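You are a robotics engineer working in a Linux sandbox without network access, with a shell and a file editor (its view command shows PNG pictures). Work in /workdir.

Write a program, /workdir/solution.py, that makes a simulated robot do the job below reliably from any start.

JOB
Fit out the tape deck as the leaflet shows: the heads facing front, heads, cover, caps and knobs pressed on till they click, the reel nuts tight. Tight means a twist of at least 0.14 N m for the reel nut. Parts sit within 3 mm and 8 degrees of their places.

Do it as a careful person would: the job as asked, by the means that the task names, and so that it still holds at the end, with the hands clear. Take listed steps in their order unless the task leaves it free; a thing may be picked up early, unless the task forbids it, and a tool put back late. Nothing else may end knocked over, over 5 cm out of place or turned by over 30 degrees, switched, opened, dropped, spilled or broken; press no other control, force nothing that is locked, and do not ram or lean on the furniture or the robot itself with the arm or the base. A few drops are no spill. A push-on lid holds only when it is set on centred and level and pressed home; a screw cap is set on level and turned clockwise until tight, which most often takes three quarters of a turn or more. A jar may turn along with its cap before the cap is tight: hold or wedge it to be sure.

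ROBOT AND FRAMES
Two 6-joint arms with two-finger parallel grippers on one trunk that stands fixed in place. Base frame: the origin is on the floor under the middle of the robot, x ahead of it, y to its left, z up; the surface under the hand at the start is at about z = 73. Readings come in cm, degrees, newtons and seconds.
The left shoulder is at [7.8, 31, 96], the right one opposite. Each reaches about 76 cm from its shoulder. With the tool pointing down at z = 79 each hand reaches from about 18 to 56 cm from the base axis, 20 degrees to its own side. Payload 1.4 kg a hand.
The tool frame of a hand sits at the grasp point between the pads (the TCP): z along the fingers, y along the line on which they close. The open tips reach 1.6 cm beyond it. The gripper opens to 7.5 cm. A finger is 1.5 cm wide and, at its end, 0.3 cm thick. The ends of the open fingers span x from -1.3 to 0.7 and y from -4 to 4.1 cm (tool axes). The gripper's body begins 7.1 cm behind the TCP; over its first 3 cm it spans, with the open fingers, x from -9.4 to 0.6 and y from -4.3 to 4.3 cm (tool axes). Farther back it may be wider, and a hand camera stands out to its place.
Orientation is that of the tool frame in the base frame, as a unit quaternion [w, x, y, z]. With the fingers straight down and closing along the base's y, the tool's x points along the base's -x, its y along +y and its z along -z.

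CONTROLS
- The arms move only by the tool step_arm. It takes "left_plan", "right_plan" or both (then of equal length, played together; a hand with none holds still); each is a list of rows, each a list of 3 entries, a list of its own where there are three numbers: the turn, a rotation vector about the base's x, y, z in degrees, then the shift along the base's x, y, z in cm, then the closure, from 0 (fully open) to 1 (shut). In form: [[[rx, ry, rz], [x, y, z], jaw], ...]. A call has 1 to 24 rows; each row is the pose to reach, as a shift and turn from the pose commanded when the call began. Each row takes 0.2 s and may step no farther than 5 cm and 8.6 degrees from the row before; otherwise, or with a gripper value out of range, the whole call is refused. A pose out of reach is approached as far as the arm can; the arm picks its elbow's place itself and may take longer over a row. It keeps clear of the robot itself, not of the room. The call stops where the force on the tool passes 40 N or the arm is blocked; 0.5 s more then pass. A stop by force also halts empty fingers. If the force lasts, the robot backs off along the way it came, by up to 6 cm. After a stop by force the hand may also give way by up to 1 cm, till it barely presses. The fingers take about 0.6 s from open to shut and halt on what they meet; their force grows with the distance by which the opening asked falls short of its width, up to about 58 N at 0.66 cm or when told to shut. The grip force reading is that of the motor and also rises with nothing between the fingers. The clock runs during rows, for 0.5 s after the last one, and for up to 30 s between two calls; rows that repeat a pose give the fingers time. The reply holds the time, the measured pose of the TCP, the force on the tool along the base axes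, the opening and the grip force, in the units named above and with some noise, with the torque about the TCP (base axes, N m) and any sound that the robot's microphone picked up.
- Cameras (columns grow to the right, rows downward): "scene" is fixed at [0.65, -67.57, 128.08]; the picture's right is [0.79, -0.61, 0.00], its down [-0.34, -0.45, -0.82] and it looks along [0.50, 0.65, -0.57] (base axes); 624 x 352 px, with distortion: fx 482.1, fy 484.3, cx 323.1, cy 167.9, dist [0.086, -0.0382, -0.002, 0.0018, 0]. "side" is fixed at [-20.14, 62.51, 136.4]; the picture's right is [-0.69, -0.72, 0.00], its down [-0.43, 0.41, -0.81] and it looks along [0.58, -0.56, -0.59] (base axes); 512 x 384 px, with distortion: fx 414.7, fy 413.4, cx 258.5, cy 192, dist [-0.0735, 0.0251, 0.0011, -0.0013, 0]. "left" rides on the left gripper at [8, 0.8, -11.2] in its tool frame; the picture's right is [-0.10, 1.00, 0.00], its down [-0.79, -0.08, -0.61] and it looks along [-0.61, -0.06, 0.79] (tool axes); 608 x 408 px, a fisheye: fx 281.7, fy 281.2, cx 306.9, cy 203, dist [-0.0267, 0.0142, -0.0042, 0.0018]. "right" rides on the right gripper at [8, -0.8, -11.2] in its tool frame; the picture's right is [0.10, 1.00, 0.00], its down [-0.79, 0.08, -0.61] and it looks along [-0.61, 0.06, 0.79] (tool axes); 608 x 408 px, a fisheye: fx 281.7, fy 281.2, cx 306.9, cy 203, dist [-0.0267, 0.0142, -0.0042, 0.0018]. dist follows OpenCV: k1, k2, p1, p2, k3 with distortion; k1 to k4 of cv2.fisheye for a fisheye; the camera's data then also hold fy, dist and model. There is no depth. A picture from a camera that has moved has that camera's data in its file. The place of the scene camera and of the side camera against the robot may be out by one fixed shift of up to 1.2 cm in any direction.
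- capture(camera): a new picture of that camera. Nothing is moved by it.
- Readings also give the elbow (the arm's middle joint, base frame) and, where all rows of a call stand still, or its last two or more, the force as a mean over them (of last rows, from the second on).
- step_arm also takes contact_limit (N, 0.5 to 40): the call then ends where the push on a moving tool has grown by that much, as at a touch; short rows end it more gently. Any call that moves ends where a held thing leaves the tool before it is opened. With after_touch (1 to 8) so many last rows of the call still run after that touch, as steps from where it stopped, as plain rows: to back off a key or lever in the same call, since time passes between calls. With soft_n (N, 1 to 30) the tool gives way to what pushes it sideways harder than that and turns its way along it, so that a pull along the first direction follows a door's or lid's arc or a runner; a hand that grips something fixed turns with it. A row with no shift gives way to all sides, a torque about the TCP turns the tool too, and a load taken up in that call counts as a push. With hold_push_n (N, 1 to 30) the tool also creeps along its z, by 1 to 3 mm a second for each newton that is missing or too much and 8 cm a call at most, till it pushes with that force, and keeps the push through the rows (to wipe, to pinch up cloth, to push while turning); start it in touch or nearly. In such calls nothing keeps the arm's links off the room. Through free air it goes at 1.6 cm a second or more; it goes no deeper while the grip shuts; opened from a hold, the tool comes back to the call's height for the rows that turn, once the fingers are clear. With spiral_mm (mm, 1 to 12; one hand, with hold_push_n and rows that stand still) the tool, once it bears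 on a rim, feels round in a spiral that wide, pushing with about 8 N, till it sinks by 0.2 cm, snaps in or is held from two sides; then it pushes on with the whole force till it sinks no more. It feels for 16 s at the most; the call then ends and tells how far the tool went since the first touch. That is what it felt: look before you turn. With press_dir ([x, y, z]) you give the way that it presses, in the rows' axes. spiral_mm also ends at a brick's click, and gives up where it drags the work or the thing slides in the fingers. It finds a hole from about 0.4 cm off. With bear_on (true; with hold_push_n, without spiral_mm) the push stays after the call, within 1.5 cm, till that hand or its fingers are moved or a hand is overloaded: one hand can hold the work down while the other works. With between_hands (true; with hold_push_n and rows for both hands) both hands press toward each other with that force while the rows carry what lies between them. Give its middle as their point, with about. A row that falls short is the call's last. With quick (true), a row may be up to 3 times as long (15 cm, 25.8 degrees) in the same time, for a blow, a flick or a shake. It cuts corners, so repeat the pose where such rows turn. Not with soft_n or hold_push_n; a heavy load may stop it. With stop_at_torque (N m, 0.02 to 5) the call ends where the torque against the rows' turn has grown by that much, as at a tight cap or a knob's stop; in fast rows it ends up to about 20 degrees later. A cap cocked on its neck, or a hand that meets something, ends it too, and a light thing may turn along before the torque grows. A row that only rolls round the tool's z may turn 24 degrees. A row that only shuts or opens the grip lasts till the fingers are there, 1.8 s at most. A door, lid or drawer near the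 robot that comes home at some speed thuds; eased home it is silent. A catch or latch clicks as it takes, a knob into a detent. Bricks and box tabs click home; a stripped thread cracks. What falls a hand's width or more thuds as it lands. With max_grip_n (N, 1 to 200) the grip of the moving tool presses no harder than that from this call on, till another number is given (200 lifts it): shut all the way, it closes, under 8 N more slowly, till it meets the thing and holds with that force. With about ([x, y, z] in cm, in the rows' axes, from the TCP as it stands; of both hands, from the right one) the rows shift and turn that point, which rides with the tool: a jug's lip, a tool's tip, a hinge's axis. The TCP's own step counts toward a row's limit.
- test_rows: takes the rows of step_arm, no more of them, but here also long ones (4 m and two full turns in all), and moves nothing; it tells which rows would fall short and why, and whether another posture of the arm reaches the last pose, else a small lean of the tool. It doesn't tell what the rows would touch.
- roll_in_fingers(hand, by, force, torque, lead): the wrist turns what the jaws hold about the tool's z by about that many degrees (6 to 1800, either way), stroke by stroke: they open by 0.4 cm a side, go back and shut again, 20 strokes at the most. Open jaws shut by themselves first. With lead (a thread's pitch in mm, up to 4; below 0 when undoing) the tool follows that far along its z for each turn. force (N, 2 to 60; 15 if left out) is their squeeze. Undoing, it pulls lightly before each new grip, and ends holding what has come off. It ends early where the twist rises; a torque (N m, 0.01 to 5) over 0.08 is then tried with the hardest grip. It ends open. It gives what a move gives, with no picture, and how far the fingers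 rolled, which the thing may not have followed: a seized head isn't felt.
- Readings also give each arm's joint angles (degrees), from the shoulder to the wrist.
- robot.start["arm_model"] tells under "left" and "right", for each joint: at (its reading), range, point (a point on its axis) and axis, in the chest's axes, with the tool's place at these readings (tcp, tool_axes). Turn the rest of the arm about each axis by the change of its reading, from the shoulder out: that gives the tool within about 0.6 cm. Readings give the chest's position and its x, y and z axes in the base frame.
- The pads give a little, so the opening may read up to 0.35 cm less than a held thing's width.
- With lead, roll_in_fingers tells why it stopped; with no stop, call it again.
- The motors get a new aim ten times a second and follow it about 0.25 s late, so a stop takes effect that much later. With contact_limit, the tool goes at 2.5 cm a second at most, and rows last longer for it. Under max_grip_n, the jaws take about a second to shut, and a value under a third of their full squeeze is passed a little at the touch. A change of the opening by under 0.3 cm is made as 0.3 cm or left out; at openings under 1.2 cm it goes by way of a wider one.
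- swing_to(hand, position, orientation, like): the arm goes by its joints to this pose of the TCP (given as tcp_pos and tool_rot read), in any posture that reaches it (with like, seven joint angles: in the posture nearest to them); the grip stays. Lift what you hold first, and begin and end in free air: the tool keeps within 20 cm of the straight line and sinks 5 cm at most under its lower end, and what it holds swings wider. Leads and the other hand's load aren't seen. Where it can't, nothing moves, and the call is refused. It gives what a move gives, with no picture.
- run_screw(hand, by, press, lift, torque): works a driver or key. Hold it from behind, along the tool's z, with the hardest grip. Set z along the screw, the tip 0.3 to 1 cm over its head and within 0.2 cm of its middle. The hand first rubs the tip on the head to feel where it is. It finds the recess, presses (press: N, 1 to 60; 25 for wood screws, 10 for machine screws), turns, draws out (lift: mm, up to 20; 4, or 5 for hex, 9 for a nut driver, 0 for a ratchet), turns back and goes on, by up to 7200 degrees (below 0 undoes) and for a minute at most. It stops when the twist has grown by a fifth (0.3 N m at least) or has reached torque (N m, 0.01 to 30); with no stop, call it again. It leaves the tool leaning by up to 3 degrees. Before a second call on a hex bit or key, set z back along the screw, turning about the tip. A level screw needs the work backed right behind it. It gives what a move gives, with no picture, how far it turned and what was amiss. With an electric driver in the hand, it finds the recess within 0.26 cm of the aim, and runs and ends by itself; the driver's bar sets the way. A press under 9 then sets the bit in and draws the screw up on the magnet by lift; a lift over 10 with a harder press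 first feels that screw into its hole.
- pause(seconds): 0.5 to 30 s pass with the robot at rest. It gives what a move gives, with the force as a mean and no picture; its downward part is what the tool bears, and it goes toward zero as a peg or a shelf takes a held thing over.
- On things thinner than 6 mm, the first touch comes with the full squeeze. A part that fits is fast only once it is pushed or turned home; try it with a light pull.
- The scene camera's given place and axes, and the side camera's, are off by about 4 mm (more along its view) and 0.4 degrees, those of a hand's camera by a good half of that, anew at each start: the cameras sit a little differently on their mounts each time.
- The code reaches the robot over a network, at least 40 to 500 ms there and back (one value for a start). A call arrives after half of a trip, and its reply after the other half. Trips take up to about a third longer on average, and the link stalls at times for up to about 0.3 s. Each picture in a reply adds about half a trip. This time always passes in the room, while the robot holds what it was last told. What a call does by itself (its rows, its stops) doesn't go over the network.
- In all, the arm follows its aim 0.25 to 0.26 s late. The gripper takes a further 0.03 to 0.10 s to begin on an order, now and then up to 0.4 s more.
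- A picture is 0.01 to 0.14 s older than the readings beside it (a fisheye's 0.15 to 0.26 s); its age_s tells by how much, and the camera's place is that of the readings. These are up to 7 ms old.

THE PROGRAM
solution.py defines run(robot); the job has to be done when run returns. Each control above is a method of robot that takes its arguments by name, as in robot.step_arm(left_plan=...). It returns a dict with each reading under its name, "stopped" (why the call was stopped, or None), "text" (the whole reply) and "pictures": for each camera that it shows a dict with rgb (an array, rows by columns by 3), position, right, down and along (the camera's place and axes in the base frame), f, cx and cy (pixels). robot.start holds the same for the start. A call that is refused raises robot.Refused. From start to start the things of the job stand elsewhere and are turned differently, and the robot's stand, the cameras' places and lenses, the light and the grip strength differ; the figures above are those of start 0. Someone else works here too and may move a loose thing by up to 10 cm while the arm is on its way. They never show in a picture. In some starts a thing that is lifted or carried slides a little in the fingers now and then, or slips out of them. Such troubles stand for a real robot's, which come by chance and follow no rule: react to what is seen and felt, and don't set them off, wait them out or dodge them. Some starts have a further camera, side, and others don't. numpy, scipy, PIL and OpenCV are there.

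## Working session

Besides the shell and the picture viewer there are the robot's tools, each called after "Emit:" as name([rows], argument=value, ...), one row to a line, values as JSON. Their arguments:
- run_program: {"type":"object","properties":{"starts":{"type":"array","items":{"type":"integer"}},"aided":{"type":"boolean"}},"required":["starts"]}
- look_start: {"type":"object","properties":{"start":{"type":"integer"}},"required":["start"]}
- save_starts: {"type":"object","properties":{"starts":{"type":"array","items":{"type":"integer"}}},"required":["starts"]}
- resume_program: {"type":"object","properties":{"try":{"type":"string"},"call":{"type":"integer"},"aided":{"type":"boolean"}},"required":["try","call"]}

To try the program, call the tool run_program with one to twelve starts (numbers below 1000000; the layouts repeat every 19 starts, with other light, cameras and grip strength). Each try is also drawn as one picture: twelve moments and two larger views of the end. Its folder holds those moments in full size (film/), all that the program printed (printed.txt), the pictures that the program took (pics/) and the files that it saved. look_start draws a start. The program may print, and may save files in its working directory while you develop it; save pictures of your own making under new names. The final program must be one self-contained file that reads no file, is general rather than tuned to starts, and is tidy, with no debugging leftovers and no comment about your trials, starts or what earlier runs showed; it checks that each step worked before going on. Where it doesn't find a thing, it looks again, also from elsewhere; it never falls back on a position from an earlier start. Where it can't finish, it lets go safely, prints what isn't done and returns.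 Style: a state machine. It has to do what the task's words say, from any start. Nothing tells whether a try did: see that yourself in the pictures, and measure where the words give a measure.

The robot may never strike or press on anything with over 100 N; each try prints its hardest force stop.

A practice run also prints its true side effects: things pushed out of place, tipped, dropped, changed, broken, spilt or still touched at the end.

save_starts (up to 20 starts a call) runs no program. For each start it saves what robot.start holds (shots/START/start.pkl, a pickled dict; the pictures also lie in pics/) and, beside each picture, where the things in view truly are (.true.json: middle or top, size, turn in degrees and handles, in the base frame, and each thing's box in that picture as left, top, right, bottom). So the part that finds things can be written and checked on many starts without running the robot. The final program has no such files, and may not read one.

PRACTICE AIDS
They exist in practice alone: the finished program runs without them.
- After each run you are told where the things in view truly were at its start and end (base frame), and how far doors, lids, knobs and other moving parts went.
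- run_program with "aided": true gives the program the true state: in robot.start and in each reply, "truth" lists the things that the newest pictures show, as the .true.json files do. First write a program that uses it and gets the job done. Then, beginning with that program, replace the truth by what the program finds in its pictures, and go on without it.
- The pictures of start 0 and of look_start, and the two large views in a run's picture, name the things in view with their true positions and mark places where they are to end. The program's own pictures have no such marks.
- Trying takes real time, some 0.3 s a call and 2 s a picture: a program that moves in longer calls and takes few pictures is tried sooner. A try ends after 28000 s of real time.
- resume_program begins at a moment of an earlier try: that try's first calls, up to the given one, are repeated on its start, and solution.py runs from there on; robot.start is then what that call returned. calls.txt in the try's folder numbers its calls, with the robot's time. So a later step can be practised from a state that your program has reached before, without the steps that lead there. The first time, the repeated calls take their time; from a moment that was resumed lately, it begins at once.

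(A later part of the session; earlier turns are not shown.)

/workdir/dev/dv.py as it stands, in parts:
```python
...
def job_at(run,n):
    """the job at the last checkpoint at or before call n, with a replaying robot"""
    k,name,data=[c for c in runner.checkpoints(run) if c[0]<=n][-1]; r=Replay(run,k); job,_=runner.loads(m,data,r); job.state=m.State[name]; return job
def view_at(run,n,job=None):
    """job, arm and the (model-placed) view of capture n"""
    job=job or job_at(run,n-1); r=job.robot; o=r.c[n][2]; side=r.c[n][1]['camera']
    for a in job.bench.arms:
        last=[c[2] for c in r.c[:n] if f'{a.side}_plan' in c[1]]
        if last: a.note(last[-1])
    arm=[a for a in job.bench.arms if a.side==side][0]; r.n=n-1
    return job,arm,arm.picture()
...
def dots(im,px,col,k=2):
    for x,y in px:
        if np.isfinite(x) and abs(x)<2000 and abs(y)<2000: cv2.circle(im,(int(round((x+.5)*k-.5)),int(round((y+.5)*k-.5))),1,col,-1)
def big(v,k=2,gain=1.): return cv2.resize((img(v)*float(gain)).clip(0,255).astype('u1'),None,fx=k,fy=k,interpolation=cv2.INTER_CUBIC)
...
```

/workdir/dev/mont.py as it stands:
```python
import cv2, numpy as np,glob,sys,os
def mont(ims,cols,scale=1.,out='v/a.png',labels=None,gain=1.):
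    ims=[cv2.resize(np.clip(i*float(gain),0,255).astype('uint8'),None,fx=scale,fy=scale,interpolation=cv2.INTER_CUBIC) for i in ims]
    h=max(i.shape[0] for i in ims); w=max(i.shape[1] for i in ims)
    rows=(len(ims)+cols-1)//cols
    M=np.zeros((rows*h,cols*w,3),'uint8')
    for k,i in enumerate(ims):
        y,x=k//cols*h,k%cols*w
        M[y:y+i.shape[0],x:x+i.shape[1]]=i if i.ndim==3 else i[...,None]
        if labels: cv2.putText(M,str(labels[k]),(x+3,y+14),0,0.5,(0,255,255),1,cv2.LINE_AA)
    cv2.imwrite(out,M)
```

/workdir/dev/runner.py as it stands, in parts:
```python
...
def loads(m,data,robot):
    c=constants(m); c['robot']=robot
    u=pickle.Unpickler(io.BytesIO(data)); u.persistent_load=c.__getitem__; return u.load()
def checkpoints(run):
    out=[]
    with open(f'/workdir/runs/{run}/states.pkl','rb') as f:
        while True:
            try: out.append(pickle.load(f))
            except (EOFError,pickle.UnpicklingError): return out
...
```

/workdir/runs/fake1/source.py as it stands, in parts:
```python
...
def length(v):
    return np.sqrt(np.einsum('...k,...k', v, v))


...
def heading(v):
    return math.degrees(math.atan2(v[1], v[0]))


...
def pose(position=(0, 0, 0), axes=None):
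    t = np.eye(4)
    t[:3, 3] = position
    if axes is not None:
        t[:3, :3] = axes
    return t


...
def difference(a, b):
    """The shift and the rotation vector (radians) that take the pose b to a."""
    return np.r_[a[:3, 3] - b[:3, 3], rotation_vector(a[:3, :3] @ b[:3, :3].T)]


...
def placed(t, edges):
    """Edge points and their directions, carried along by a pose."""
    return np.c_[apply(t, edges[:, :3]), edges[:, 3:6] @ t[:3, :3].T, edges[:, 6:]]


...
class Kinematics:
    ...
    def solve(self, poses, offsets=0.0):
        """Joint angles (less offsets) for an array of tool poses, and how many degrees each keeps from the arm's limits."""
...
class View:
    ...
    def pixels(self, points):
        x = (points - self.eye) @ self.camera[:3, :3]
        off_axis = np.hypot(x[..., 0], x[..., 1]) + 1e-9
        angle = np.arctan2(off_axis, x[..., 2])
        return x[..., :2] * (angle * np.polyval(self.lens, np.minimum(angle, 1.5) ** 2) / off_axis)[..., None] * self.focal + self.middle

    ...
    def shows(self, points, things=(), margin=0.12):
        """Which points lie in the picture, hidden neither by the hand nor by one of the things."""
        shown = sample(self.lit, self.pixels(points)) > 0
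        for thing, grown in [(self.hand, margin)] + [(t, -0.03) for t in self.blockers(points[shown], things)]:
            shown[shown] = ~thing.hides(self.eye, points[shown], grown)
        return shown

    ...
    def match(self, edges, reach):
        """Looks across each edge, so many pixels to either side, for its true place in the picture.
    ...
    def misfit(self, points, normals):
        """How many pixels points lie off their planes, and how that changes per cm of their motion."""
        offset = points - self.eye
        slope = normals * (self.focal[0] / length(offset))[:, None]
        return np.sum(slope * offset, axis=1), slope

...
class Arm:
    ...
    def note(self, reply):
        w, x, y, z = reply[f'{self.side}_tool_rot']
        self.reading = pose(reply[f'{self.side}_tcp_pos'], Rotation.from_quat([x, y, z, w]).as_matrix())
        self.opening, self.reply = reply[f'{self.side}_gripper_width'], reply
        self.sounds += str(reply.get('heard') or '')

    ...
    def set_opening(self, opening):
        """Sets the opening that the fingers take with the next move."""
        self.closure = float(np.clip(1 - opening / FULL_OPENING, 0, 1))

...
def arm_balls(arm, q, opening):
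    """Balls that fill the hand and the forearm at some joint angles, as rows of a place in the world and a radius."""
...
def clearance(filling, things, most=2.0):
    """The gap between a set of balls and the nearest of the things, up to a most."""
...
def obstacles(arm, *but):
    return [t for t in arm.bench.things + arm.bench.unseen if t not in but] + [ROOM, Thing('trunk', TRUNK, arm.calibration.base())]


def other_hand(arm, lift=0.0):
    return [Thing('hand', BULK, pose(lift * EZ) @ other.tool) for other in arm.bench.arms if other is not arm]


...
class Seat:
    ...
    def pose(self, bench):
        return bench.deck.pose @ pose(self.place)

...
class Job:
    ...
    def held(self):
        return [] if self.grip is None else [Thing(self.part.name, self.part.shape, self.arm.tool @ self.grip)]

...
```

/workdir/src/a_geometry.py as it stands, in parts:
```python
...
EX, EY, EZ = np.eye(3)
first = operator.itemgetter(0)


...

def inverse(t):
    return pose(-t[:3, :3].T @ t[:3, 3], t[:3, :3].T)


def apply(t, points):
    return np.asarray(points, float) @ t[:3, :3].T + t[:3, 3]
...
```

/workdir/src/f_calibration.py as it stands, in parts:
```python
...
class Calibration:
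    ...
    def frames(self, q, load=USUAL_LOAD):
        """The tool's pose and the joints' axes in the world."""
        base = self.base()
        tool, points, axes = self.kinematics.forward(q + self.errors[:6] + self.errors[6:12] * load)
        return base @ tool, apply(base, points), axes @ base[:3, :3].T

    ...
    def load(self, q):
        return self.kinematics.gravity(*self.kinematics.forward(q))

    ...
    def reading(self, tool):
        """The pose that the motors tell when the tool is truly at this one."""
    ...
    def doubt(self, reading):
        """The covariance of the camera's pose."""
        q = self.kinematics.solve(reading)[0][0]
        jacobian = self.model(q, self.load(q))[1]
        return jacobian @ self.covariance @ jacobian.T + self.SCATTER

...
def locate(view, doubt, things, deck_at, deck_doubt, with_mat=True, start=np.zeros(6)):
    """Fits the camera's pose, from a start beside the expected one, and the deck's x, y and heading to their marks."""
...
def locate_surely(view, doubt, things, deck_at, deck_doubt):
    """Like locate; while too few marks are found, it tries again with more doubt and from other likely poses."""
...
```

View /workdir/runs/013_start96/film.png

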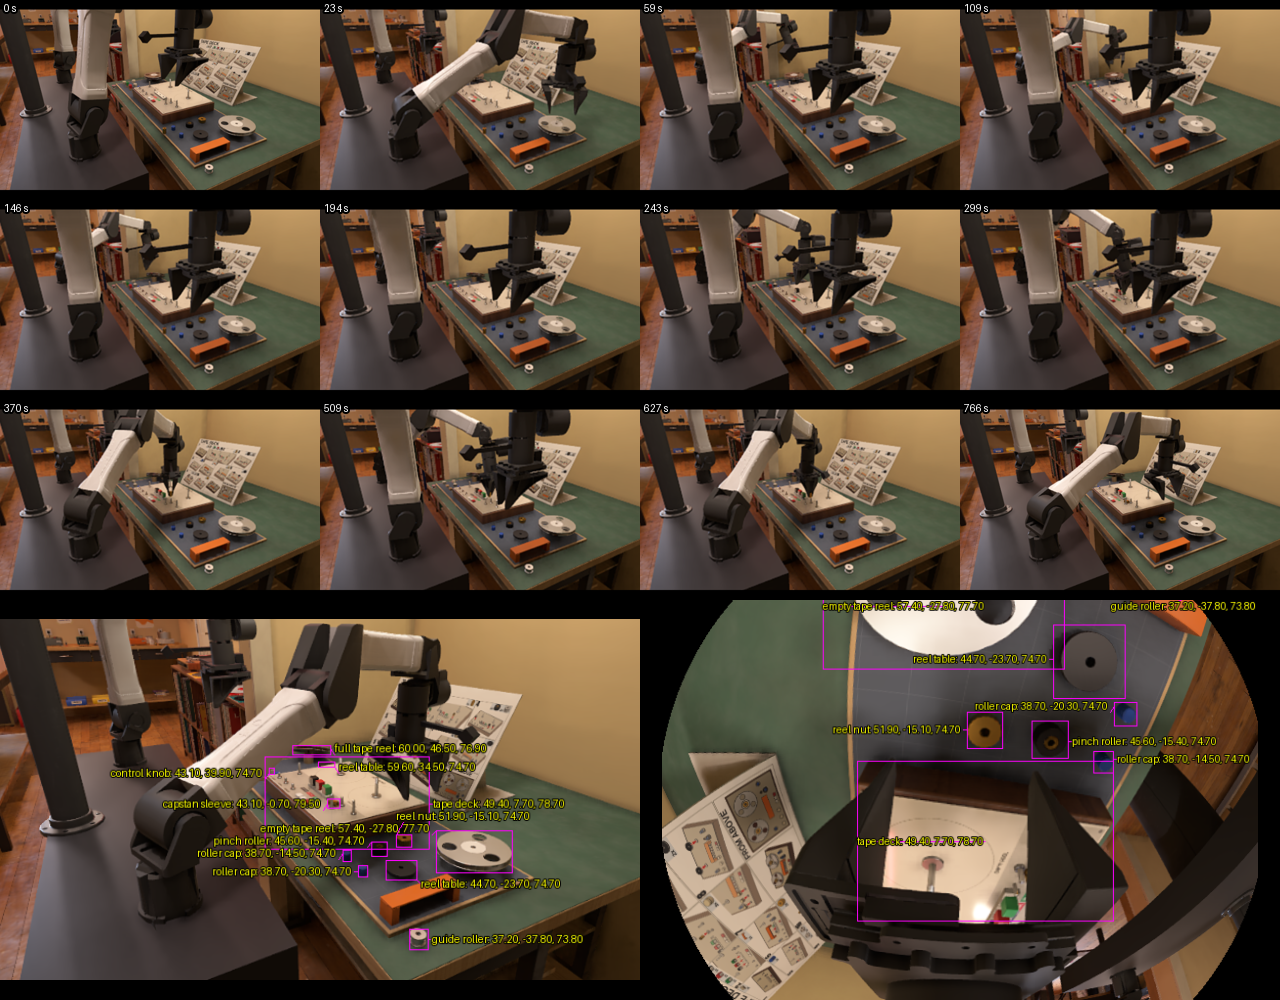

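```bash
cd /workdir; pkill -f dev/fake.py; cat > dev/f3.py <<'EOF'
from dv import *
run=sys.argv[1]
for n,name,data in runner.checkpoints(run)[:int(sys.argv[2])]:
    job,_=runner.loads(m,data,None)
    if job.bench.deck: print(n,name,job.bench.deck.pose[:3,3].round(2),round(heading(job.bench.deck.pose[:3,0]),2),np.sqrt(np.diag(job.bench.deck_doubt)).round(3),end=' | ')
EOF
python dev/f3.py 013_start96 40; echo; python dev/f3.py 013_start101 12; echo; python dev/f3.py 013_start105 12; echo;  python dev/f3.py 013_start95 12; echo; for s in 101 105 95; do grep " look " runs/013_start$s/log.txt | head -24 | awk '{printf "%s ", $0; if (NR%2==0) print ""}' | sed 's/  */ /g; s/look //g'; echo; done; python - <<'EOF'
import pickle,numpy as np
S=pickle.load(open('/workdir/dev/surveys.pkl','rb'))
print({n:(S[n]['deck'][:2,3].round(2).tolist(),round(float(np.degrees(np.arctan2(S[n]['deck'][1,0],S[n]['deck'][0,0]))),2)) for n in sorted(S)})
EOF
```

```text
9 FIND [ 0.03 -0.03  5.  ] -0.04 [0.06 0.03 0.  ] | 30 CHOOSE [-0.02 -0.    5.  ] -0.01 [0.03 0.03 0.  ] | 30 PLAN [-0.02 -0.    5.  ] -0.01 [0.03 0.03 0.  ] | 30 RECOVER [-0.02 -0.    5.  ] -0.01 [0.03 0.03 0.  ] | 31 FIND [-0.02 -0.    5.  ] -0.01 [0.03 0.03 0.  ] | 39 CHOOSE [-0.02 -0.02  5.  ] -0.02 [0.04 0.04 0.  ] | 39 PLAN [-0.02 -0.02  5.  ] -0.02 [0.04 0.04 0.  ] | 39 PICK [-0.02 -0.02  5.  ] -0.02 [0.04 0.04 0.  ] | 41 FIND [-0.02 -0.02  5.  ] -0.02 [0.04 0.04 0.  ] | 49 CHOOSE [-0.03 -0.03  5.  ] -0.04 [0.04 0.04 0.  ] | 49 PLAN [-0.03 -0.03  5.  ] -0.04 [0.04 0.04 0.  ] | 49 PICK [-0.03 -0.03  5.  ] -0.04 [0.04 0.04 0.  ] | 51 PLAN [-0.06 -0.02  5.  ] -0.01 [0.14 0.1  0.01] | 51 PICK [-0.06 -0.02  5.  ] -0.01 [0.14 0.1  0.01] | 58 RECOVER [-0.05 -0.01  5.  ] -0.01 [0.13 0.09 0.01] | 59 FIND [-0.05 -0.01  5.  ] -0.01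 [0.13 0.09 0.01] | 67 CHOOSE [-0.05 -0.06  5.  ] -0.15 [0.17 0.16 0.01] | 67 PLAN [-0.05 -0.06  5.  ] -0.15 [0.17 0.16 0.01] | 67 PICK [-0.05 -0.06  5.  ] -0.15 [0.17 0.16 0.01] | 69 FIND [-0.05 -0.06  5.  ] -0.15 [0.17 0.17 0.01] | 90 CHOOSE [-0.04 -0.3   5.  ] -0.16 [0.15 0.08 0.01] | 90 PLAN [-0.04 -0.3   5.  ] -0.16 [0.15 0.08 0.01] | 90 PICK [-0.04 -0.3   5.  ] -0.16 [0.15 0.08 0.01] | 98 ENTER [-0.04 -0.3   5.  ] -0.16 [0.15 0.08 0.01] | 106 PRESS [-0.04 -0.3   5.  ] -0.16 [0.15 0.08 0.01] | 108 RELEASE [-0.04 -0.3   5.  ] -0.16 [0.15 0.08 0.01] | 110 CHECK [-0.04 -0.3   5.  ] -0.16 [0.15 0.08 0.01] | 111 PUSH_HOME [-0.04 -0.3   5.  ] -0.16 [0.15 0.08 0.01] | 118 CHECK [-0.04 -0.3   5.  ] -0.16 [0.15 0.08 0.01] | 119 CHOOSE [-0.04 -0.3   5.  ] -0.16 [0.15 0.08 0.01] | 119 PLAN [-0.04 -0.3   5.  ] -0.16 [0.15 0.08 0.01] | 119 PICK [-0.04 -0.3   5.  ] -0.16 [0.15 0.08 0.01] | 128 ENTER [-0.04 -0.3   5.  ] -0.16 [0.15 0.08 0.01] | 136 PRESS [-0.04 -0.3   5.  ] -0.16 [0.15 0.08 0.01] | 138 RELEASE [-0.04 -0.3   5.  ] -0.16 [0.15 0.08 0.01] | 140 CHECK [-0.04 -0.3   5.  ] -0.16 [0.15 0.08 0.01] | 141 CHOOSE [-0.04 -0.3   5.  ] -0.16 [0.15 0.08 0.01] | 141 PLAN [-0.04 -0.3   5.  ] -0.16 [0.15 0.08 0.01] | 141 PICK [-0.04 -0.3   5.  ] -0.16 [0.15 0.08 0.01] | 
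9 FIND [-0.05 -0.    5.  ] -0.03 [0.05 0.03 0.  ] | 81 CHOOSE [-0.22 -0.12  5.  ] 0.01 [0.17 0.16 0.01] | 81 PLAN [-0.22 -0.12  5.  ] 0.01 [0.17 0.16 0.01] | 81 PICK [-0.22 -0.12  5.  ] 0.01 [0.17 0.16 0.01] | 88 ENTER [-0.22 -0.12  5.  ] 0.01 [0.17 0.16 0.01] | 161 RECOVER [-0.22 -0.12  5.  ] 0.01 [0.17 0.16 0.01] | 169 PLAN [-0.22 -0.12  5.  ] 0.01 [0.17 0.16 0.01] | 169 PICK [-0.22 -0.12  5.  ] 0.01 [0.17 0.16 0.01] | 178 ENTER [-0.22 -0.12  5.  ] 0.01 [0.17 0.16 0.01] | 255 RECOVER [-0.22 -0.12  5.  ] 0.01 [0.17 0.16 0.01] | 263 PLAN [-0.22 -0.12  5.  ] 0.01 [0.17 0.16 0.01] | 
9 FIND [ 0.01 -0.04  5.  ] -0.06 [0.05 0.03 0.  ] | 30 CHOOSE [0.   0.02 5.  ] -0.04 [0.04 0.04 0.  ] | 30 PLAN [0.   0.02 5.  ] -0.04 [0.04 0.04 0.  ] | 30 PICK [0.   0.02 5.  ] -0.04 [0.04 0.04 0.  ] | 38 PUT_DOWN [0.   0.02 5.  ] -0.02 [0.04 0.03 0.  ] | 45 PLAN [-0.06  0.01  5.  ] -0.03 [0.04 0.04 0.  ] | 45 PICK [-0.06  0.01  5.  ] -0.03 [0.04 0.04 0.  ] | 55 ENTER [-0.05 -0.    5.  ] -0.03 [0.04 0.04 0.  ] | 62 PRESS [ 0.01 -0.02  5.  ] -0.04 [0.13 0.1  0.  ] | 66 RELEASE [ 0.01 -0.02  5.  ] -0.04 [0.13 0.1  0.  ] | 68 CHECK [ 0.01 -0.02  5.  ] -0.04 [0.13 0.1  0.  ] | 
9 FIND [ 0.01 -0.01  5.  ] 0.04 [0.04 0.03 0.  ] | 35 CHOOSE [ 0.02 -0.02  5.  ] 0.02 [0.05 0.15 0.  ] | 35 PLAN [ 0.02 -0.02  5.  ] 0.02 [0.05 0.15 0.  ] | 35 PICK [ 0.02 -0.02  5.  ] 0.02 [0.05 0.15 0.  ] | 44 ENTER [-0.02 -0.02  5.  ] 0.04 [0.04 0.06 0.  ] | 50 PRESS [0.01 0.01 5.  ] 0.07 [0.04 0.04 0.  ] | 51 RELEASE [0.01 0.01 5.  ] 0.07 [0.04 0.04 0.  ] | 53 CHECK [0.01 0.01 5.  ] 0.07 [0.04 0.04 0.  ] | 54 CHOOSE [ 0.03 -0.01  5.  ] 0.04 [0.03 0.03 0.  ] | 54 PLAN [ 0.03 -0.01  5.  ] 0.04 [0.03 0.03 0.  ] | 54 PICK [ 0.03 -0.01  5.  ] 0.04 [0.03 0.03 0.  ] | 
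 5 left True [118 124] [315 322] [.05 -.01 .03] 9 right True [117 197] [271 280] [-.02 .01 .05] 
 11 right True [82 83] [207 211] [-.10 .53 .26] 13 right True [114 186] [172 174] [.09 .19 .02] 
 15 right True [139 159] [122 127] [.16 .01 -.00] 17 right True [97 121] [69 74] [.13 -.01 .02] 
 19 right True [55 104] [271 290] [-.05 -.17 -.05] 22 left True [87 108] [204 204] [.24 .31 -.08] 
 24 left True [127 133] [256 258] [.23 .07 -.11] 26 left True [153 170] [203 209] [.11 .05 -.05] 
 28 left False [9 120] [25 86] [.03 -.24 -.25] 30 left True [50 104] [284 286] [.08 -.11 .02] 
 32 left True [56 117] [23 23] [-.14 -.17 .06] 34 left True [109 145] [0 0] [.07 -.39 -.21] 
 36 left True [44 45] [74 79] [-.01 .03 .05] 38 left True [69 74] [12 16] [.05 -.20 -.11] 
 40 left True [88 88] [51 54] [-.03 -.01 .02] 42 left True [78 78] [47 51] [.04 -.09 .10] 
 44 left True [144 146] [82 95] [-.09 -.00 -.03] 46 left True [108 108] [139 144] [-.08 -.09 -.11] 
 48 left True [74 74] [42 42] [.08 -.03 .07] 50 left True [95 96] [38 38] [.02 .02 .04] 
 53 right True [72 77] [29 30] [-.06 -.20 -.05] 55 right True [43 46] [51 51] [-.02 -.02 .00] 

 5 left True [116 137] [293 302] [-.00 -.07 -.02] 9 right True [88 128] [306 313] [.05 .04 -.04] 
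 11 right True [67 105] [209 209] [.46 -.12 -.16] 13 right True [118 178] [257 261] [.15 -.50 -.18] 
 15 right True [148 165] [88 92] [.14 -.13 -.06] 17 right True [74 128] [50 51] [-.10 -.00 .14] 
 19 right True [57 119] [137 147] [-.02 -.01 .07] 22 left True [72 91] [210 218] [-.04 .02 -.24] 
 24 left True [171 190] [240 245] [-.22 -.55 -.08] 26 left True [111 150] [198 210] [-.01 -.08 .03] 
 28 left True [88 125] [66 69] [.10 .04 .05] 30 left True [56 118] [176 181] [.13 -.14 -.05] 
 33 right True [164 164] [106 114] [.01 .13 -.02] 40 right True [1 1] [200 212] [.07 -.04 .05] 
 45 right True [0 0] [204 205] [.13 .08 -.05] 48 right True [0 0] [226 232] [-.03 .03 .10] 
 57 right True [22 22] [122 136] [-.11 -.05 -.00] 69 right True [2 2] [192 201] [-.00 .00 -.00] 
 71 right True [51 51] [0 0] [.10 -.03 -.03] 78 right True [84 90] [155 162] [-.04 .11 .06] 
 90 right True [67 71] [150 156] [.02 .06 -.07] 93 right True [80 102] [207 225] [-.07 -.01 .01] 
 98 right True [83 101] [222 233] [.01 .05 .02] 101 right True [82 106] [224 231] [.04 .13 .04] 

 5 left True [96 96] [333 339] [-.03 .01 -.01] 9 right True [114 193] [278 289] [-.01 -.02 .03] 
 11 right True [82 83] [220 223] [-.25 .58 -.22] 13 right True [121 196] [188 189] [.25 -.15 -.07] 
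 15 right True [144 165] [126 129] [.11 -.12 -.07] 17 right True [100 123] [73 78] [.10 .06 .08] 
 19 right True [107 121] [87 90] [-.05 .00 -.02] 22 left True [83 104] [208 208] [.23 -.21 -.07] 
 24 left True [139 145] [265 269] [-.34 -.28 .03] 26 left True [111 113] [207 211] [.07 .00 .03] 
 28 left True [90 131] [39 39] [-.06 -.04 .03] 30 left True [73 104] [247 247] [.06 .02 .02] 
 33 right True [99 99] [181 194] [-.08 -.01 .02] 35 right True [73 73] [22 22] [-.11 -.06 .01] 
 38 left True [38 39] [75 80] [.06 -.06 .01] 46 left True [62 62] [204 210] [-.06 -.06 -.02] 
 54 left True [61 61] [217 220] [-.11 .04 -.01] 57 right True [36 37] [55 55] [-.01 -.07 -.00] 
 66 right True [76 76] [239 256] [.07 -.08 -.10] 76 right True [67 67] [233 247] [.01 .05 .00] 
 79 left True [79 81] [71 71] [-.06 .03 .04] 83 left True [71 130] [60 63] [-.01 -.06 .02] 
 85 left True [147 188] [80 80] [.10 .04 .03] 87 left True [75 79] [69 69] [-.05 -.05 -.06] 

{0: ([0.11, 0.03], -0.04), 1: ([0.06, 0.02], -0.08), 2: ([0.05, 0.01], -0.04), 3: ([0.02, -0.0], -0.02), 4: ([0.04, 0.02], -0.08), 5: ([0.02, 0.02], -0.07), 6: ([0.13, -0.01], -0.07), 7: ([0.03, -0.08], 0.12), 8: ([1.1, -0.47], 90.99), 9: ([-0.01, 0.01], -0.08), 10: ([-0.01, 0.02], -0.06), 11: ([0.09, -0.01], -0.02), 12: ([2.25, -0.62], -93.53), 13: ([0.04, 0.01], -0.05), 14: ([0.08, 0.03], -0.04), 15: ([-0.05, -0.01], 0.03), 16: ([0.06, 0.04], -0.14), 17: ([0.06, 0.0], -0.04), 18: ([0.03, 0.02], -0.06)}
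```

```bash
cd /workdir; cat > dev/f2.py <<'EOF'
from dv import *
def show(run,n,job=None,out='a'):
    job,arm,v=view_at(run,n,job); b=job.bench; th=b.things+job.held(); d=arm.calibration.doubt(arm.reading)
    print('doubt',np.sqrt(np.diag(d))*(1,1,1,57,57,57),np.sqrt(np.diag(b.deck_doubt)))
    for k in (1,4,16):
        f=locate(v,k*d,th,b.deck.pose,b.deck_doubt); print(f.on_mat,f.on_deck,difference(f.deck,b.deck.pose),difference(f.camera,v.camera))
    f=locate_surely(v,d,th,b.deck.pose,b.deck_doubt); v.camera=f.camera
    im=big(v); M=np.vstack([placed(f.deck,DECK_MARKS),MAT_RIM]); M=M[v.shows(M[:,:3],th)&(length(M[:,:3]-v.eye)<55)]; nrm,w=v.match(M,1.5); ok=(w>.3)&(abs(v.misfit(M[:,:3],nrm)[0])<1)
    dots(im,v.pixels(M[ok,:3]),(0,255,0)); dots(im,v.pixels(M[~ok,:3]),(0,0,255)); cv2.imwrite(f'/workdir/v/{out}.png',im[::-1,::-1])
if __name__=='__main__': show(sys.argv[1],int(sys.argv[2]))
EOF
python dev/f2.py 013_start96 100
```

```text
doubt [0.06 0.06 0.06 0.11 0.12 0.1 ] [0.15 0.08 0.  ]
[187 204] [ 52 283] [-0.03 -0.01  0.    0.    0.    0.  ] [-0.    0.02 -0.01  0.    0.   -0.  ]
[192 204] [ 51 283] [-0.04 -0.01  0.    0.    0.    0.  ] [-0.    0.03 -0.01 -0.    0.   -0.  ]
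[195 204] [ 51 283] [-0.04 -0.01  0.    0.    0.    0.  ] [-0.    0.05 -0.   -0.    0.   -0.  ]
```

View /workdir/v/a.png

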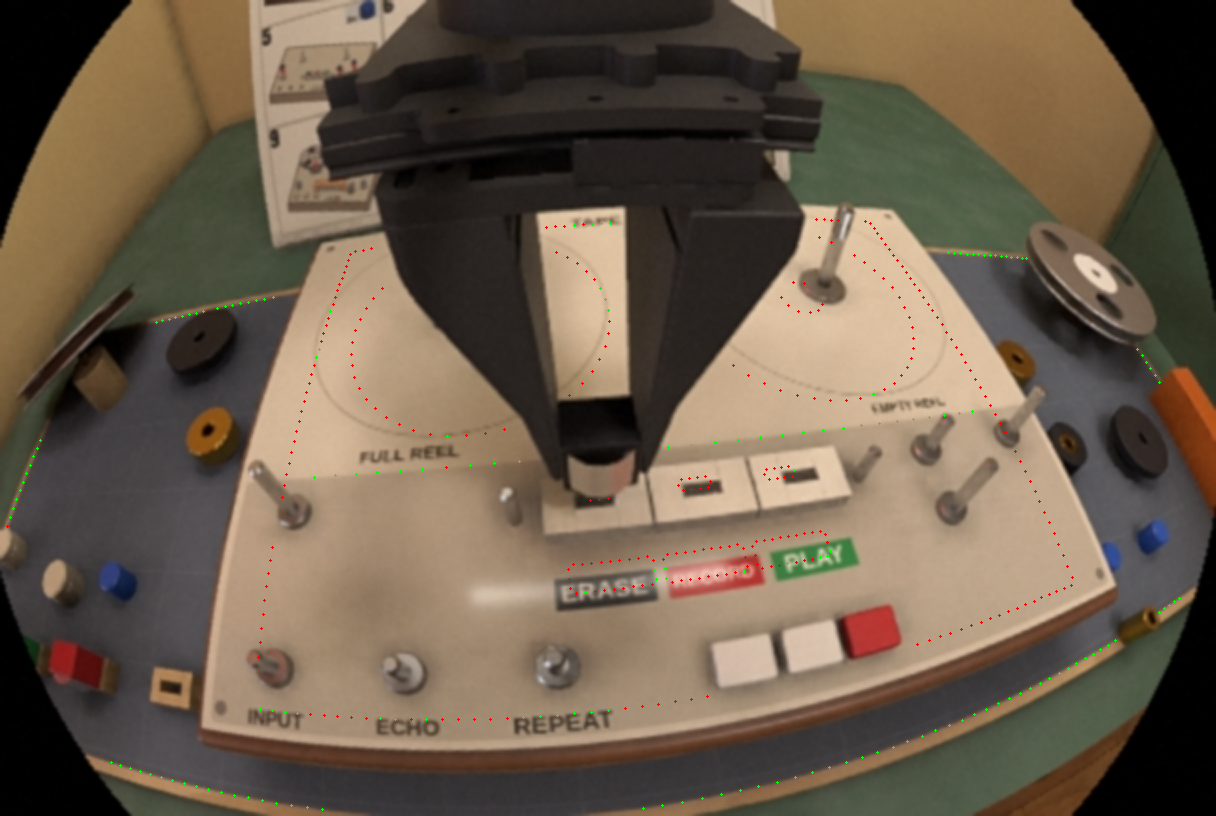

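```bash
cd /workdir; python - <<'EOF'
p='/workdir/src/a_geometry.py'; s=open(p).read()
s=s.replace('''def inverse(t):
    return pose(-t[:3, :3].T @ t[:3, 3], t[:3, :3].T)


''','').replace("first = operator.itemgetter(0)\n","first, inverse = operator.itemgetter(0), np.linalg.inv\n")
open(p,'w').write(s)
EOF
cat > dev/lg.sh <<'EOF'
#!/bin/bash
# lg.sh run [from] [to] : compact log
awk -v a=${2:-0} -v b=${3:-99999} '$1>=a && $1<=b' /workdir/runs/$1/log.txt | grep -v -E " swing [a-z]+ [0-9] True None| look [a-z]+ True|== (CHOOSE|PLAN|PRESS|RELEASE|CHECK|ENTER)" | sed 's/  */ /g' | cut -c1-${W:-230}
EOF
chmod +x dev/lg.sh; W=1000 dev/lg.sh 013_start105; echo; W=1000 dev/lg.sh 013_start95
```

```text
 0 == ORIENT None t 0.00
 9 == FIND None t 12.20
 30 found ((reel (-35.50 8.00 3.80) 1.45 0) (reel (35.50 7.90 3.80) 1.41 0) (cover (40.10 -7.50 1.60) 1.37 0) (reel table (-23.50 9.90 0.80) 1.48 0) (reel table (26.70 12.40 0.80) 1.47 0) (reel nut (-22.80 2.50 0.80) 1.36 0) (reel nut (24.10 2.40 0.80) 1.35 0) (cap (-28.00 -4.50 0.80) 1.34 0) (cap (22.20 -10.70 0.80) 1.32 0) (cap (29.80 -9.60 0.80) 1.27 0) (pinch roller (35.40 -9.50 0.80) 1.19 0) (knob (-39.60 -10.70 0.80) 1.39 0) (knob (46.50 -1.60 -0.10) 1.18 0) (knob (-35.40 -6.50 0.80) 1.15 0) (play head (-33.70 -10.90 1.70) 1.01 0) (record head (-27.90 -10.90 1.70) 1.11 0) (erase head (-22.10 -10.90 1.70) 1.00 0) (capstan sleeve (26.60 -1.30 1.10) 1.24 0) (guide roller (-35.70 -0.70 0.80) 1.43 0) (guide roller (-41.10 -6.10 0.80) 1.06 0))
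 30 tape (([-35.5 8.0 3.8] 0.19) ([35.5 7.9 3.8] 0.02))
 30 plan cover 7.10 ((right 3.18 h90 t-10 c0.0 [40. -7.] h-0 t-10 c0.3 [3. 1.]) (right 3.18 h-180 t10 c0.0 [3. 1.] h180 t10 c0.0 ))
 30 == PICK head cover t 41.50
 33 track [.01 .02 .01] [.00 .00 -.12] 1.24
 35 down [.03 .05 .10] [.49 1.3 2.2] None
 36 shut 3.14 3.18 [.01 .08 .07]
 37 grip [.07 .01 .01] -0.15 [.66]
 38 == PUT_DOWN head cover t 62.30
 40 grip [.04 .00 -.00] 0.30 [.71]
 45 track [.11 .05 -.03] [.00 .00 -.30] 1.18
 45 plan cover 2.80 ((right 3.18 h180 t10 c0.0 [3. 1.] h180 t10 c0.0 ))
 45 == PICK head cover t 73.80
 48 track [.04 -.00 -.03] [.00 .00 -.02] 1.34
 51 down [-.02 -.02 .24] [.10 .27 1.8] None
 53 shut 3.14 3.18 [.02 .03 -.07]
 54 grip [.15 .01 .01] 0.32 [.62]
 57 grip [-.01 .00 .02] -0.11 [.61]
 59 hover [-.00 -.09 2.3] [.10 -.13 -.03]
 60 hover [.09 -.06 2.0] [-.07 -.29 -.25]
 61 hover [-.02 -.03 1.8] [-.04 -.13 .15]
 62 peck [-.01 -.02 1.3] 1.80 [1.6 -2.1 .57] 
 63 lowered [-.05 -.02 .32] [.30 -.21 .90] 
 64 press 14 [.06 -.08 -.16] [-.20 -.12 -.01] [-1.9 1.4 13.8] None
 65 press 22 [.06 -.14 -.40] [-.42 -.37 .09] [-1.4 -.14 21.1] snap None
 69 height [.01 -.00 .03] [.10 -.60 -.00] 1.33
 69 plan knob 2.80 ((right 2.18 h61 t10 c0.0 [46. -2.] h165 t10 c0.1 ))
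 69 == PICK knob 1 t 107.10
 71 track [-.01 .14 .01] [.00 .00 .00] 0.88
 73 down [-.03 .08 .06] [.89 .59 1.5] None
 74 shut 2.11 2.18 [.02 .12 -.02]
 75 grip [-.04 .00 -.00] -0.18 [.42]
 78 grip [-.01 -.00 .02] -0.04 [.28]
 80 hover [.06 .06 1.5] [-.21 .05 .14]
 81 hover [-.03 -.02 1.4] [-.05 .04 .13]
 82 peck [.00 .02 .34] 1.10 [.19 .58 1.2] 
 83 lowered [-.05 -.05 -.06] [.51 -.91 1.3] 
 84 press 14 [.06 -.06 -.32] [-.03 .20 .13] [-3.0 1.1 17.2] None
 85 press 22 [.10 -.15 -.50] [-.05 .05 .13] [.43 -1.6 23.8] None
 86 press 30 [.28 -.36 -.87] [-.65 -.84 .08] [.00 1.2 27.8] None
 90 height [.00 .00 -.04] [.19 -.03 -.00] 0.48
 90 == PUSH_HOME knob 1 t 138.20
 95 pushed [.27 -.13 -.51] [2.5 -2.6 25.6] 
 98 height [-.00 .00 -.14] [.23 .11 -.00] 0.83
 98 == PUSH_HOME knob 1 t 150.60
 98 !! TROUBLE Trouble('the top of the knob is out of reach')
 98 == RECOVER knob 1 t 150.60
 99 == FIND knob 1 t 152.80
 99 plan knob 2.90 ((right 2.18 h135 t20 c0.1 [ -5. -10.] h135 t20 c0.1 ))
 99 == PICK knob 1 t 152.80
 101 track [.02 .12 .01] [.00 .00 -.00] 0.64
 103 down [-.01 -.00 -.03] [-.10 .27 1.7] None
 104 shut 2.28 2.18 [-.00 -.03 -.07]
 105 grip [-.14 -.00 -.01] -0.03 [.50]
 108 grip [-.00 .00 -.01] -0.13 [.49]
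 110 hover [.03 -.03 1.5] [.10 .15 -.03]
 111 peck [.01 .06 .39] 1.10 [-.61 1.2 1.7] 
 112 lowered [.01 .03 -.01] [.00 -.03 1.6] 
 113 press 14 [.10 -.02 -.37] [.18 -.32 .01] [3.0 -2.0 14.2] None
 114 press 22 [.14 -.03 -.66] [.18 -.31 .01] [.42 -.24 21.9] None
 115 press 30 [.42 -.26 -1.2] [-.62 -1.1 -.19] [1.5 -2.2 27.8] None
 119 height [.00 .01 -.11] [.12 .12 .00] 0.60
 119 == PUSH_HOME knob 1 t 176.30
 119 !! TROUBLE Trouble('the top of the knob is out of reach')
 119 == RECOVER knob 1 t 176.30
 120 == FIND knob 1 t 178.70
 120 plan knob 2.90 ((right 2.18 h135 t20 c0.1 [ -5. -10.] h135 t20 c0.1 ))
 120 == PICK knob 1 t 178.70
 122 track [.04 .01 -.00] [.00 -.00 -.00] 0.76
 124 down [.08 -.13 .00] [.21 -1.3 1.5] None
 126 shut 2.31 2.18 [.10 .05 -.10]
 127 grip [-.19 .00 -.01] 0.22 [.47]
 130 grip [-.00 .00 -.02] -0.06 [.50]
 132 hover [-.02 .01 1.5] [.07 .25 -.17]
 133 peck [-.07 .07 .28] 1.10 [.40 .08 1.5] 
 134 lowered [-.02 .08 -.07] [-.10 -.41 .69] 
 135 press 14 [.04 -.08 -.39] [-.29 -.38 -.25] [3.5 -2.3 16.4] None
 136 press 22 [.10 -.10 -.67] [-.31 -.61 -.38] [2.7 -1.5 23.6] None
 137 press 30 [.42 -.27 -1.2] [-1.0 -1.3 -.21] [2.9 -2.5 26.8] None
 141 height [.01 .00 -.11] [-.10 -.15 -.00] 0.58
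 141 == PUSH_HOME knob 1 t 202.50
 141 == FINISH knob 1 t 202.50

 0 == ORIENT None t 0.00
 9 == FIND None t 12.30
 30 found ((reel (35.40 8.00 3.80) 1.42 0) (reel (-35.50 8.00 3.80) 1.39 0) (cover (40.10 -7.40 1.60) 1.36 0) (reel table (-23.50 10.00 0.80) 1.59 0) (reel table (28.40 1.40 0.80) 1.34 0) (reel nut (-22.80 2.50 0.80) 1.44 0) (reel nut (22.80 2.50 0.80) 1.32 0) (cap (-28.00 -4.50 0.80) 1.40 0) (cap (28.00 -10.70 0.80) 1.33 0) (cap (22.20 -10.70 0.80) 1.26 0) (pinch roller (23.20 8.80 0.80) 1.42 0) (knob (-39.60 -4.50 0.80) 1.20 0) (knob (-41.30 -11.00 0.80) 1.20 0) (knob (-33.80 -4.50 0.80) 1.12 0) (play head (-33.80 -10.90 1.70) 0.94 0) (record head (-25.20 -9.90 1.00) 0.95 90) (erase head (41.20 8.60 1.70) 0.88 0) (capstan sleeve (24.30 -5.70 1.10) 1.24 0) (guide roller (-27.60 3.00 0.80) 1.49 0) (guide roller (30.60 -16.60 0.40) 0.95 28) (holder (-28.00 -10.70 0.50) 1.19 0))
 35 closer guide roller 1.15 ([30.6 -16.6 .35] 27.92)
 35 tape (([35.4 8.0 3.8] 0.01) ([-35.5 8.0 3.8] 0.18))
 35 plan reel table 2.60 ((left 5.40 h92 t20 c0.0 [-23. 10.] h75 t20 c0.0 ))
 35 == PICK left reel table t 68.10
 38 track [.01 .03 -.04] [.00 .00 .00] 1.35
 41 down [-.06 -.01 -.06] [.70 -.05 2.6] None
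 42 shut 5.28 5.40 [-.14 .01 -.17]
 43 grip [-.14 -.00 -.01] -0.28 [.66]
 46 grip [-.01 -.00 .00] -0.05 [.74]
 48 hover [.08 -.10 4.8] [-.25 .18 -.02]
 49 hover [.06 .02 4.5] [-.15 .11 .32]
 50 peck [-.01 .04 3.6] 4.40 [.51 .68 1.2] 
 51 lowered [.00 .02 .12] [1.2 2.3 .24] 
 54 height [.02 .00 -.11] [.36 -.27 .00] 1.40
 54 plan reel table 2.90 ((right 5.40 h58 t20 c0.2 [28. 1.] h120 t20 c0.0 ))
 54 == PICK right reel table t 94.40
 57 track [.04 .07 -.06] [.00 .00 .00] 0.95
 60 down [-.07 -.16 .32] [1.1 -.53 2.1] None
 62 shut 5.04 5.40 [.03 .09 .06]
 63 grip [.02 -.01 .00] -0.55 [.57]
 66 grip [-.00 -.00 -.00] 0.21 [.62]
 68 hover [.01 -.16 4.5] [-.05 -.23 .33]
 69 hover [-.15 -.04 4.7] [.06 .14 -.22]
 70 hover [-.00 -.13 4.6] [-.17 .10 -.34]
 71 hover [-.01 -.02 4.7] [.04 .25 -.20]
 72 peck [-.07 .06 4.0] 4.40 [-.19 -1.0 .88] 
 73 lowered [.02 .09 .34] [.20 -.12 1.4] 
 76 height [.02 .01 -.09] [-.28 -.04 -.00] 1.04
 76 plan reel 8.40 ((left 1.20 h79 t14 c0.9 [-36. 8.] h25 t2 c0.2 ))
 76 == PICK full reel t 124.30
 79 track [.04 -.01 .01] [.00 .00 .00] 1.54
 79 !! TROUBLE Trouble('the left arm has no clear way')
 79 == RECOVER full reel t 132.10
 80 == FIND full reel t 135.00
 80 plan reel inf ()
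 80 !! TROUBLE Trouble('no way was found to take the reel')
 80 == RECOVER full reel t 135.00
 81 == FIND full reel t 137.10
 85 found ((reel (-35.60 8.00 3.80) 1.41 0))
 85 tape (([35.4 8.0 3.8] 0.00) ([-35.6 8.0 3.8] 0.15))
 85 plan reel 8.40 ((left 1.20 h80 t14 c0.9 [-36. 8.] h25 t2 c0.2 ))
 85 == PICK full reel t 142.30
 87 track [.11 -.00 .05] [.00 .00 .00] 1.56
 87 !! TROUBLE Trouble('the left arm has no clear way')
 87 == RECOVER full reel t 147.30
 88 == FIND full reel t 150.40
 88 plan reel inf ()
 88 !! TROUBLE Trouble('no way was found to take the reel')
 88 == RECOVER full reel t 150.40
 89 == FIND full reel t 152.50
 93 found ((reel (-35.60 8.00 3.80) 1.44 0))
 93 tape (([35.4 8.0 3.8] 0.00) ([-35.6 8.0 3.8] 0.15))
 93 plan reel 8.40 ((left 1.20 h80 t14 c0.9 [-36. 8.] h25 t2 c0.2 ))
 93 == PICK full reel t 158.00
 95 track [.09 -.00 .04] [.00 .00 .00] 1.56
 95 !! TROUBLE Trouble('the left arm has no clear way')
 95 == RECOVER full reel t 162.90
 96 == FIND full reel t 166.80
 96 plan reel inf ()
 96 !! TROUBLE Trouble('no way was found to take the reel')
 96 == RECOVER full reel t 166.80
 97 == FIND full reel t 168.90
 101 found ((reel (-35.50 8.00 3.80) 1.47 0))
 101 tape (([35.4 8.0 3.8] 0.00) ([-35.5 8.0 3.8] 0.15))
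 101 plan reel 8.70 ((left 1.20 h80 t14 c0.9 [-36. 8.] h20 t2 c0.4 ))
 101 == PICK full reel t 174.40
 103 track [.07 -.02 .05] [.00 .00 .00] 1.54
 103 !! TROUBLE Trouble('the left arm has no clear way')
 103 == RECOVER full reel t 179.80
 104 == FIND full reel t 183.10
 104 plan reel inf ()
 104 !! TROUBLE Trouble('no way was found to take the reel')
 104 == RECOVER full reel t 183.10
 105 == FIND full reel t 185.20
 107 look left False [69 128] [36 61] [-.02 -.01 -.16]
 109 look left False [159 188] [1 82] [.16 .01 .01]
 109 found ((reel (-35.60 8.00 3.80) 1.41 0))
 109 tape (([35.4 8.0 3.8] 0.00) ([-35.6 8.0 3.8] 0.15))
 109 plan reel 9.30 ((left 1.20 h80 t14 c0.9 [-36. 8.] h31 t4 c0.8 ))
 109 == PICK full reel t 190.60
 111 track [.11 -.02 -.01] [.00 .00 .00] 1.54
 111 !! TROUBLE Trouble('the left arm has no clear way')
 111 == RECOVER full reel t 196.30
 112 == FIND full reel t 200.10
 112 plan reel inf ()
 112 !! TROUBLE Trouble('no way was found to take the reel')
```

View /workdir/runs/013_start105/film.png

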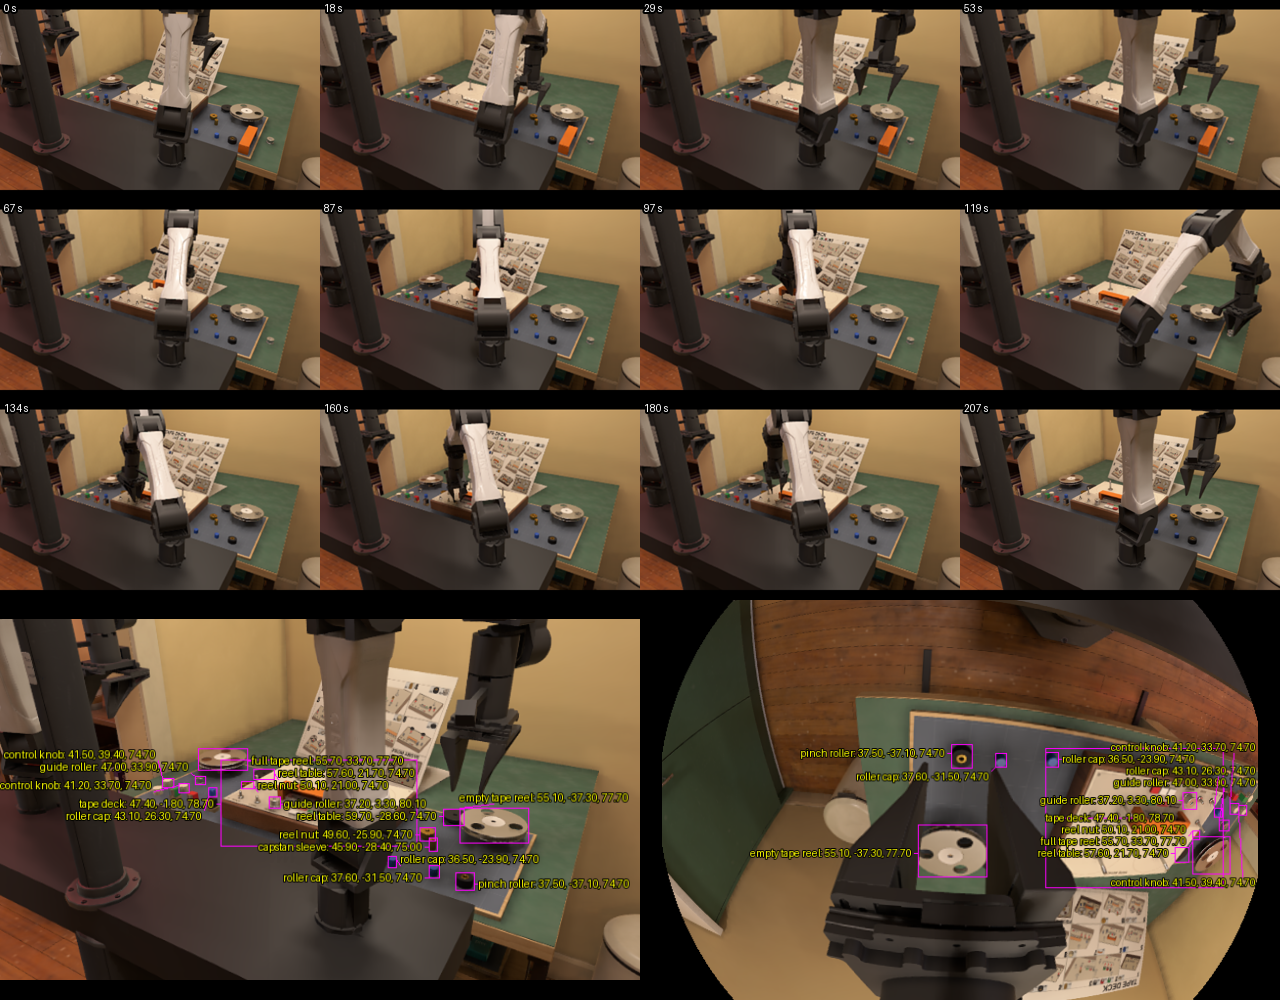

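```bash
cd /workdir; W=1000 dev/lg.sh 013_start101 0 100; cat > dev/f4.py <<'EOF'
from dv import *
job=job_at('013_start95',76); print(job.state); arm=job.arm; r=job.robot
for a in job.bench.arms: a.note([c[2] for c in r.c[:80] if f'{a.side}_plan' in c[1]][-1])
stop=job.leg.start; tool=pose(stop.empty_way[-1])@stop.tool; arm.set_opening(stop.opening); K=arm.calibration.kinematics
q0,q1=K.solve([arm.reading,arm.calibration.reading(tool)])[0]; print(np.degrees(q0),np.degrees(q1),stop.empty_way,tool)
for f in np.linspace(0,1,11):
    q=q0+(q1-q0)*f; F=arm_balls(arm,q,7.5); print(f,arm.calibration.frames(q)[0][:3,3],[(t.name,round(clearance(F,[t]),2)) for t in obstacles(arm)+other_hand(arm) if clearance(F,[t])<2])
EOF
python dev/f4.py
```

```text
 0 == ORIENT None t 0.00
 9 == FIND None t 10.40
 28 look left False [9 120] [25 86] [.03 -.24 -.25]
 30 found ((reel (35.40 8.00 3.80) 1.26 1) (reel (-36.00 9.90 3.80) 0.55 0) (cover (40.10 -7.50 1.60) 1.36 0) (reel table (26.30 10.20 0.80) 1.41 0) (reel table (-23.90 12.00 0.80) 0.59 180) (reel nut (22.80 2.50 0.80) 1.45 0) (reel nut (-22.80 2.50 0.80) 0.90 0) (cap (22.20 -10.70 0.80) 1.28 0) (cap (28.00 -9.40 0.80) 1.18 0) (cap (-27.60 -2.60 0.80) 1.03 0) (pinch roller (24.10 -2.20 0.80) 1.38 0) (knob (-41.20 -3.00 0.80) 1.23 0) (knob (-39.60 -10.70 0.80) 1.11 0) (knob (28.30 -17.50 -0.10) 1.10 0) (play head (-33.80 -10.90 1.70) 0.86 0) (record head (-28.00 -10.90 1.70) 1.13 0) (erase head (-15.50 -14.10 1.70) 0.55 8) (capstan sleeve (34.90 -10.90 1.10) 1.07 0) (guide roller (-27.90 2.20 0.80) 0.96 0) (guide roller (28.50 13.00 0.40) 0.72 28) (holder (41.70 -14.50 -0.40) 0.57 0))
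 34 closer reel 1.45 ([-35.5 8.0 3.8] 0.00)
 38 closer reel table 0.97 ([-23.6 10.2 1.4] 32.59)
 42 closer reel nut 1.22 ([-22.8 2.5 .85] 0.00)
 46 closer erase head 0.52 ([-16.4 -13.6 1.7] 0.00)
 50 closer guide roller 1.48 ([-27.9 2.2 .80] 0.00)
 55 closer guide roller 0.24 ([28.7 13.2 1.2] 90.00)
 55 tape (([35.4 8.0 3.8] 0.01) ([-35.5 8.0 3.8] 0.20))
 74 look left False [106 108] [54 189] [.06 -.06 .02]
 76 found ((erase head (31.40 11.20 1.60) 0.63 1) (guide roller (-32.80 -2.90 0.80) 1.00 0) (holder (41.70 -14.60 -0.40) 0.53 0))
 79 look right False [36 36] [4 46] [-.02 -.04 .00]
 81 look right False [113 116] [0 63] [-.01 -.07 .04]
 81 closer erase head 0.00 0.00
 81 plan pinch roller 3.20 ((right 2.98 h105 t10 c0.0 [24. -2.] h-180 t10 c0.4 ))
 81 == PICK pinch roller t 175.20
 83 look right False [26 27] [32 214] [-.01 .00 .02]
 83 track [.06 -.05 .01] [.00 .00 .00] 1.10
 85 down [-.05 .07 -.09] [.09 1.1 1.4] None
 86 shut 2.90 2.98 [-.04 .07 -.17]
 87 grip [-.05 .00 -.01] -0.02 [.57]
 90 look right False [0 0] [15 182] [-.03 .05 .02]
 90 grip [-.00 -.01 -.02] -0.30 [.62]
 92 hover [.10 -.02 3.2] [-.07 -.00 .16]
 93 hover [.11 -.03 3.0] [-.30 -.24 .19]
 94 hover [.03 -.04 2.9] [-.07 .01 .08]
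 95 peck [-.02 -.03 2.6] 2.80 [-3.9 3.0 10.7] 
 96 look right False [0 0] [9 180] [-.06 -.13 .01]
 98 look right False [0 0] [14 176] [.04 .06 -.04]
 98 grip [-.00 .00 -.02] 0.48 [.60]
 100 hover [.04 -.04 3.3] [-.09 .17 -.02]
State.PICK
[-15.14  46.78  53.46  71.79  90.29   4.55] [-43.17  54.25 134.22 -73.01  38.8   74.8 ] [array([-0.57, -2.95,  1.  ])] [[  0.98  -0.05   0.18 -37.08]
 [ -0.19  -0.24   0.95  -0.23]
 [  0.    -0.97  -0.24   5.56]
 [  0.     0.     0.     1.  ]]
0.0 [-34.09   5.3   17.54] []
0.1 [-35.11   7.76  13.63] []
0.2 [-36.19   9.58  10.24] []
0.30000000000000004 [-37.24  10.7    7.44] [('reel', -0.0), ('stand', 2.0)]
0.4 [-38.17  11.08   5.27] [('reel', -0.13), ('room', 1.75)]
0.5 [-38.89  10.7    3.75] [('reel', -0.13), ('room', 0.04)]
0.6000000000000001 [-39.3    9.61   2.89] [('reel', 0.16), ('room', -0.96)]
0.7000000000000001 [-39.35   7.85   2.67] [('reel', 0.44), ('stand', 1.86), ('room', -1.34)]
0.8 [-38.96   5.51   3.05] [('reel', 1.26), ('knob', 0.3), ('room', -1.02)]
0.9 [-38.13   2.71   4.  ] [('knob', -0.35), ('room', -0.06)]
1.0 [-36.85  -0.42   5.47] [('knob', -0.71), ('knob', 1.57), ('knob', 1.89), ('room', 0.81)]
```

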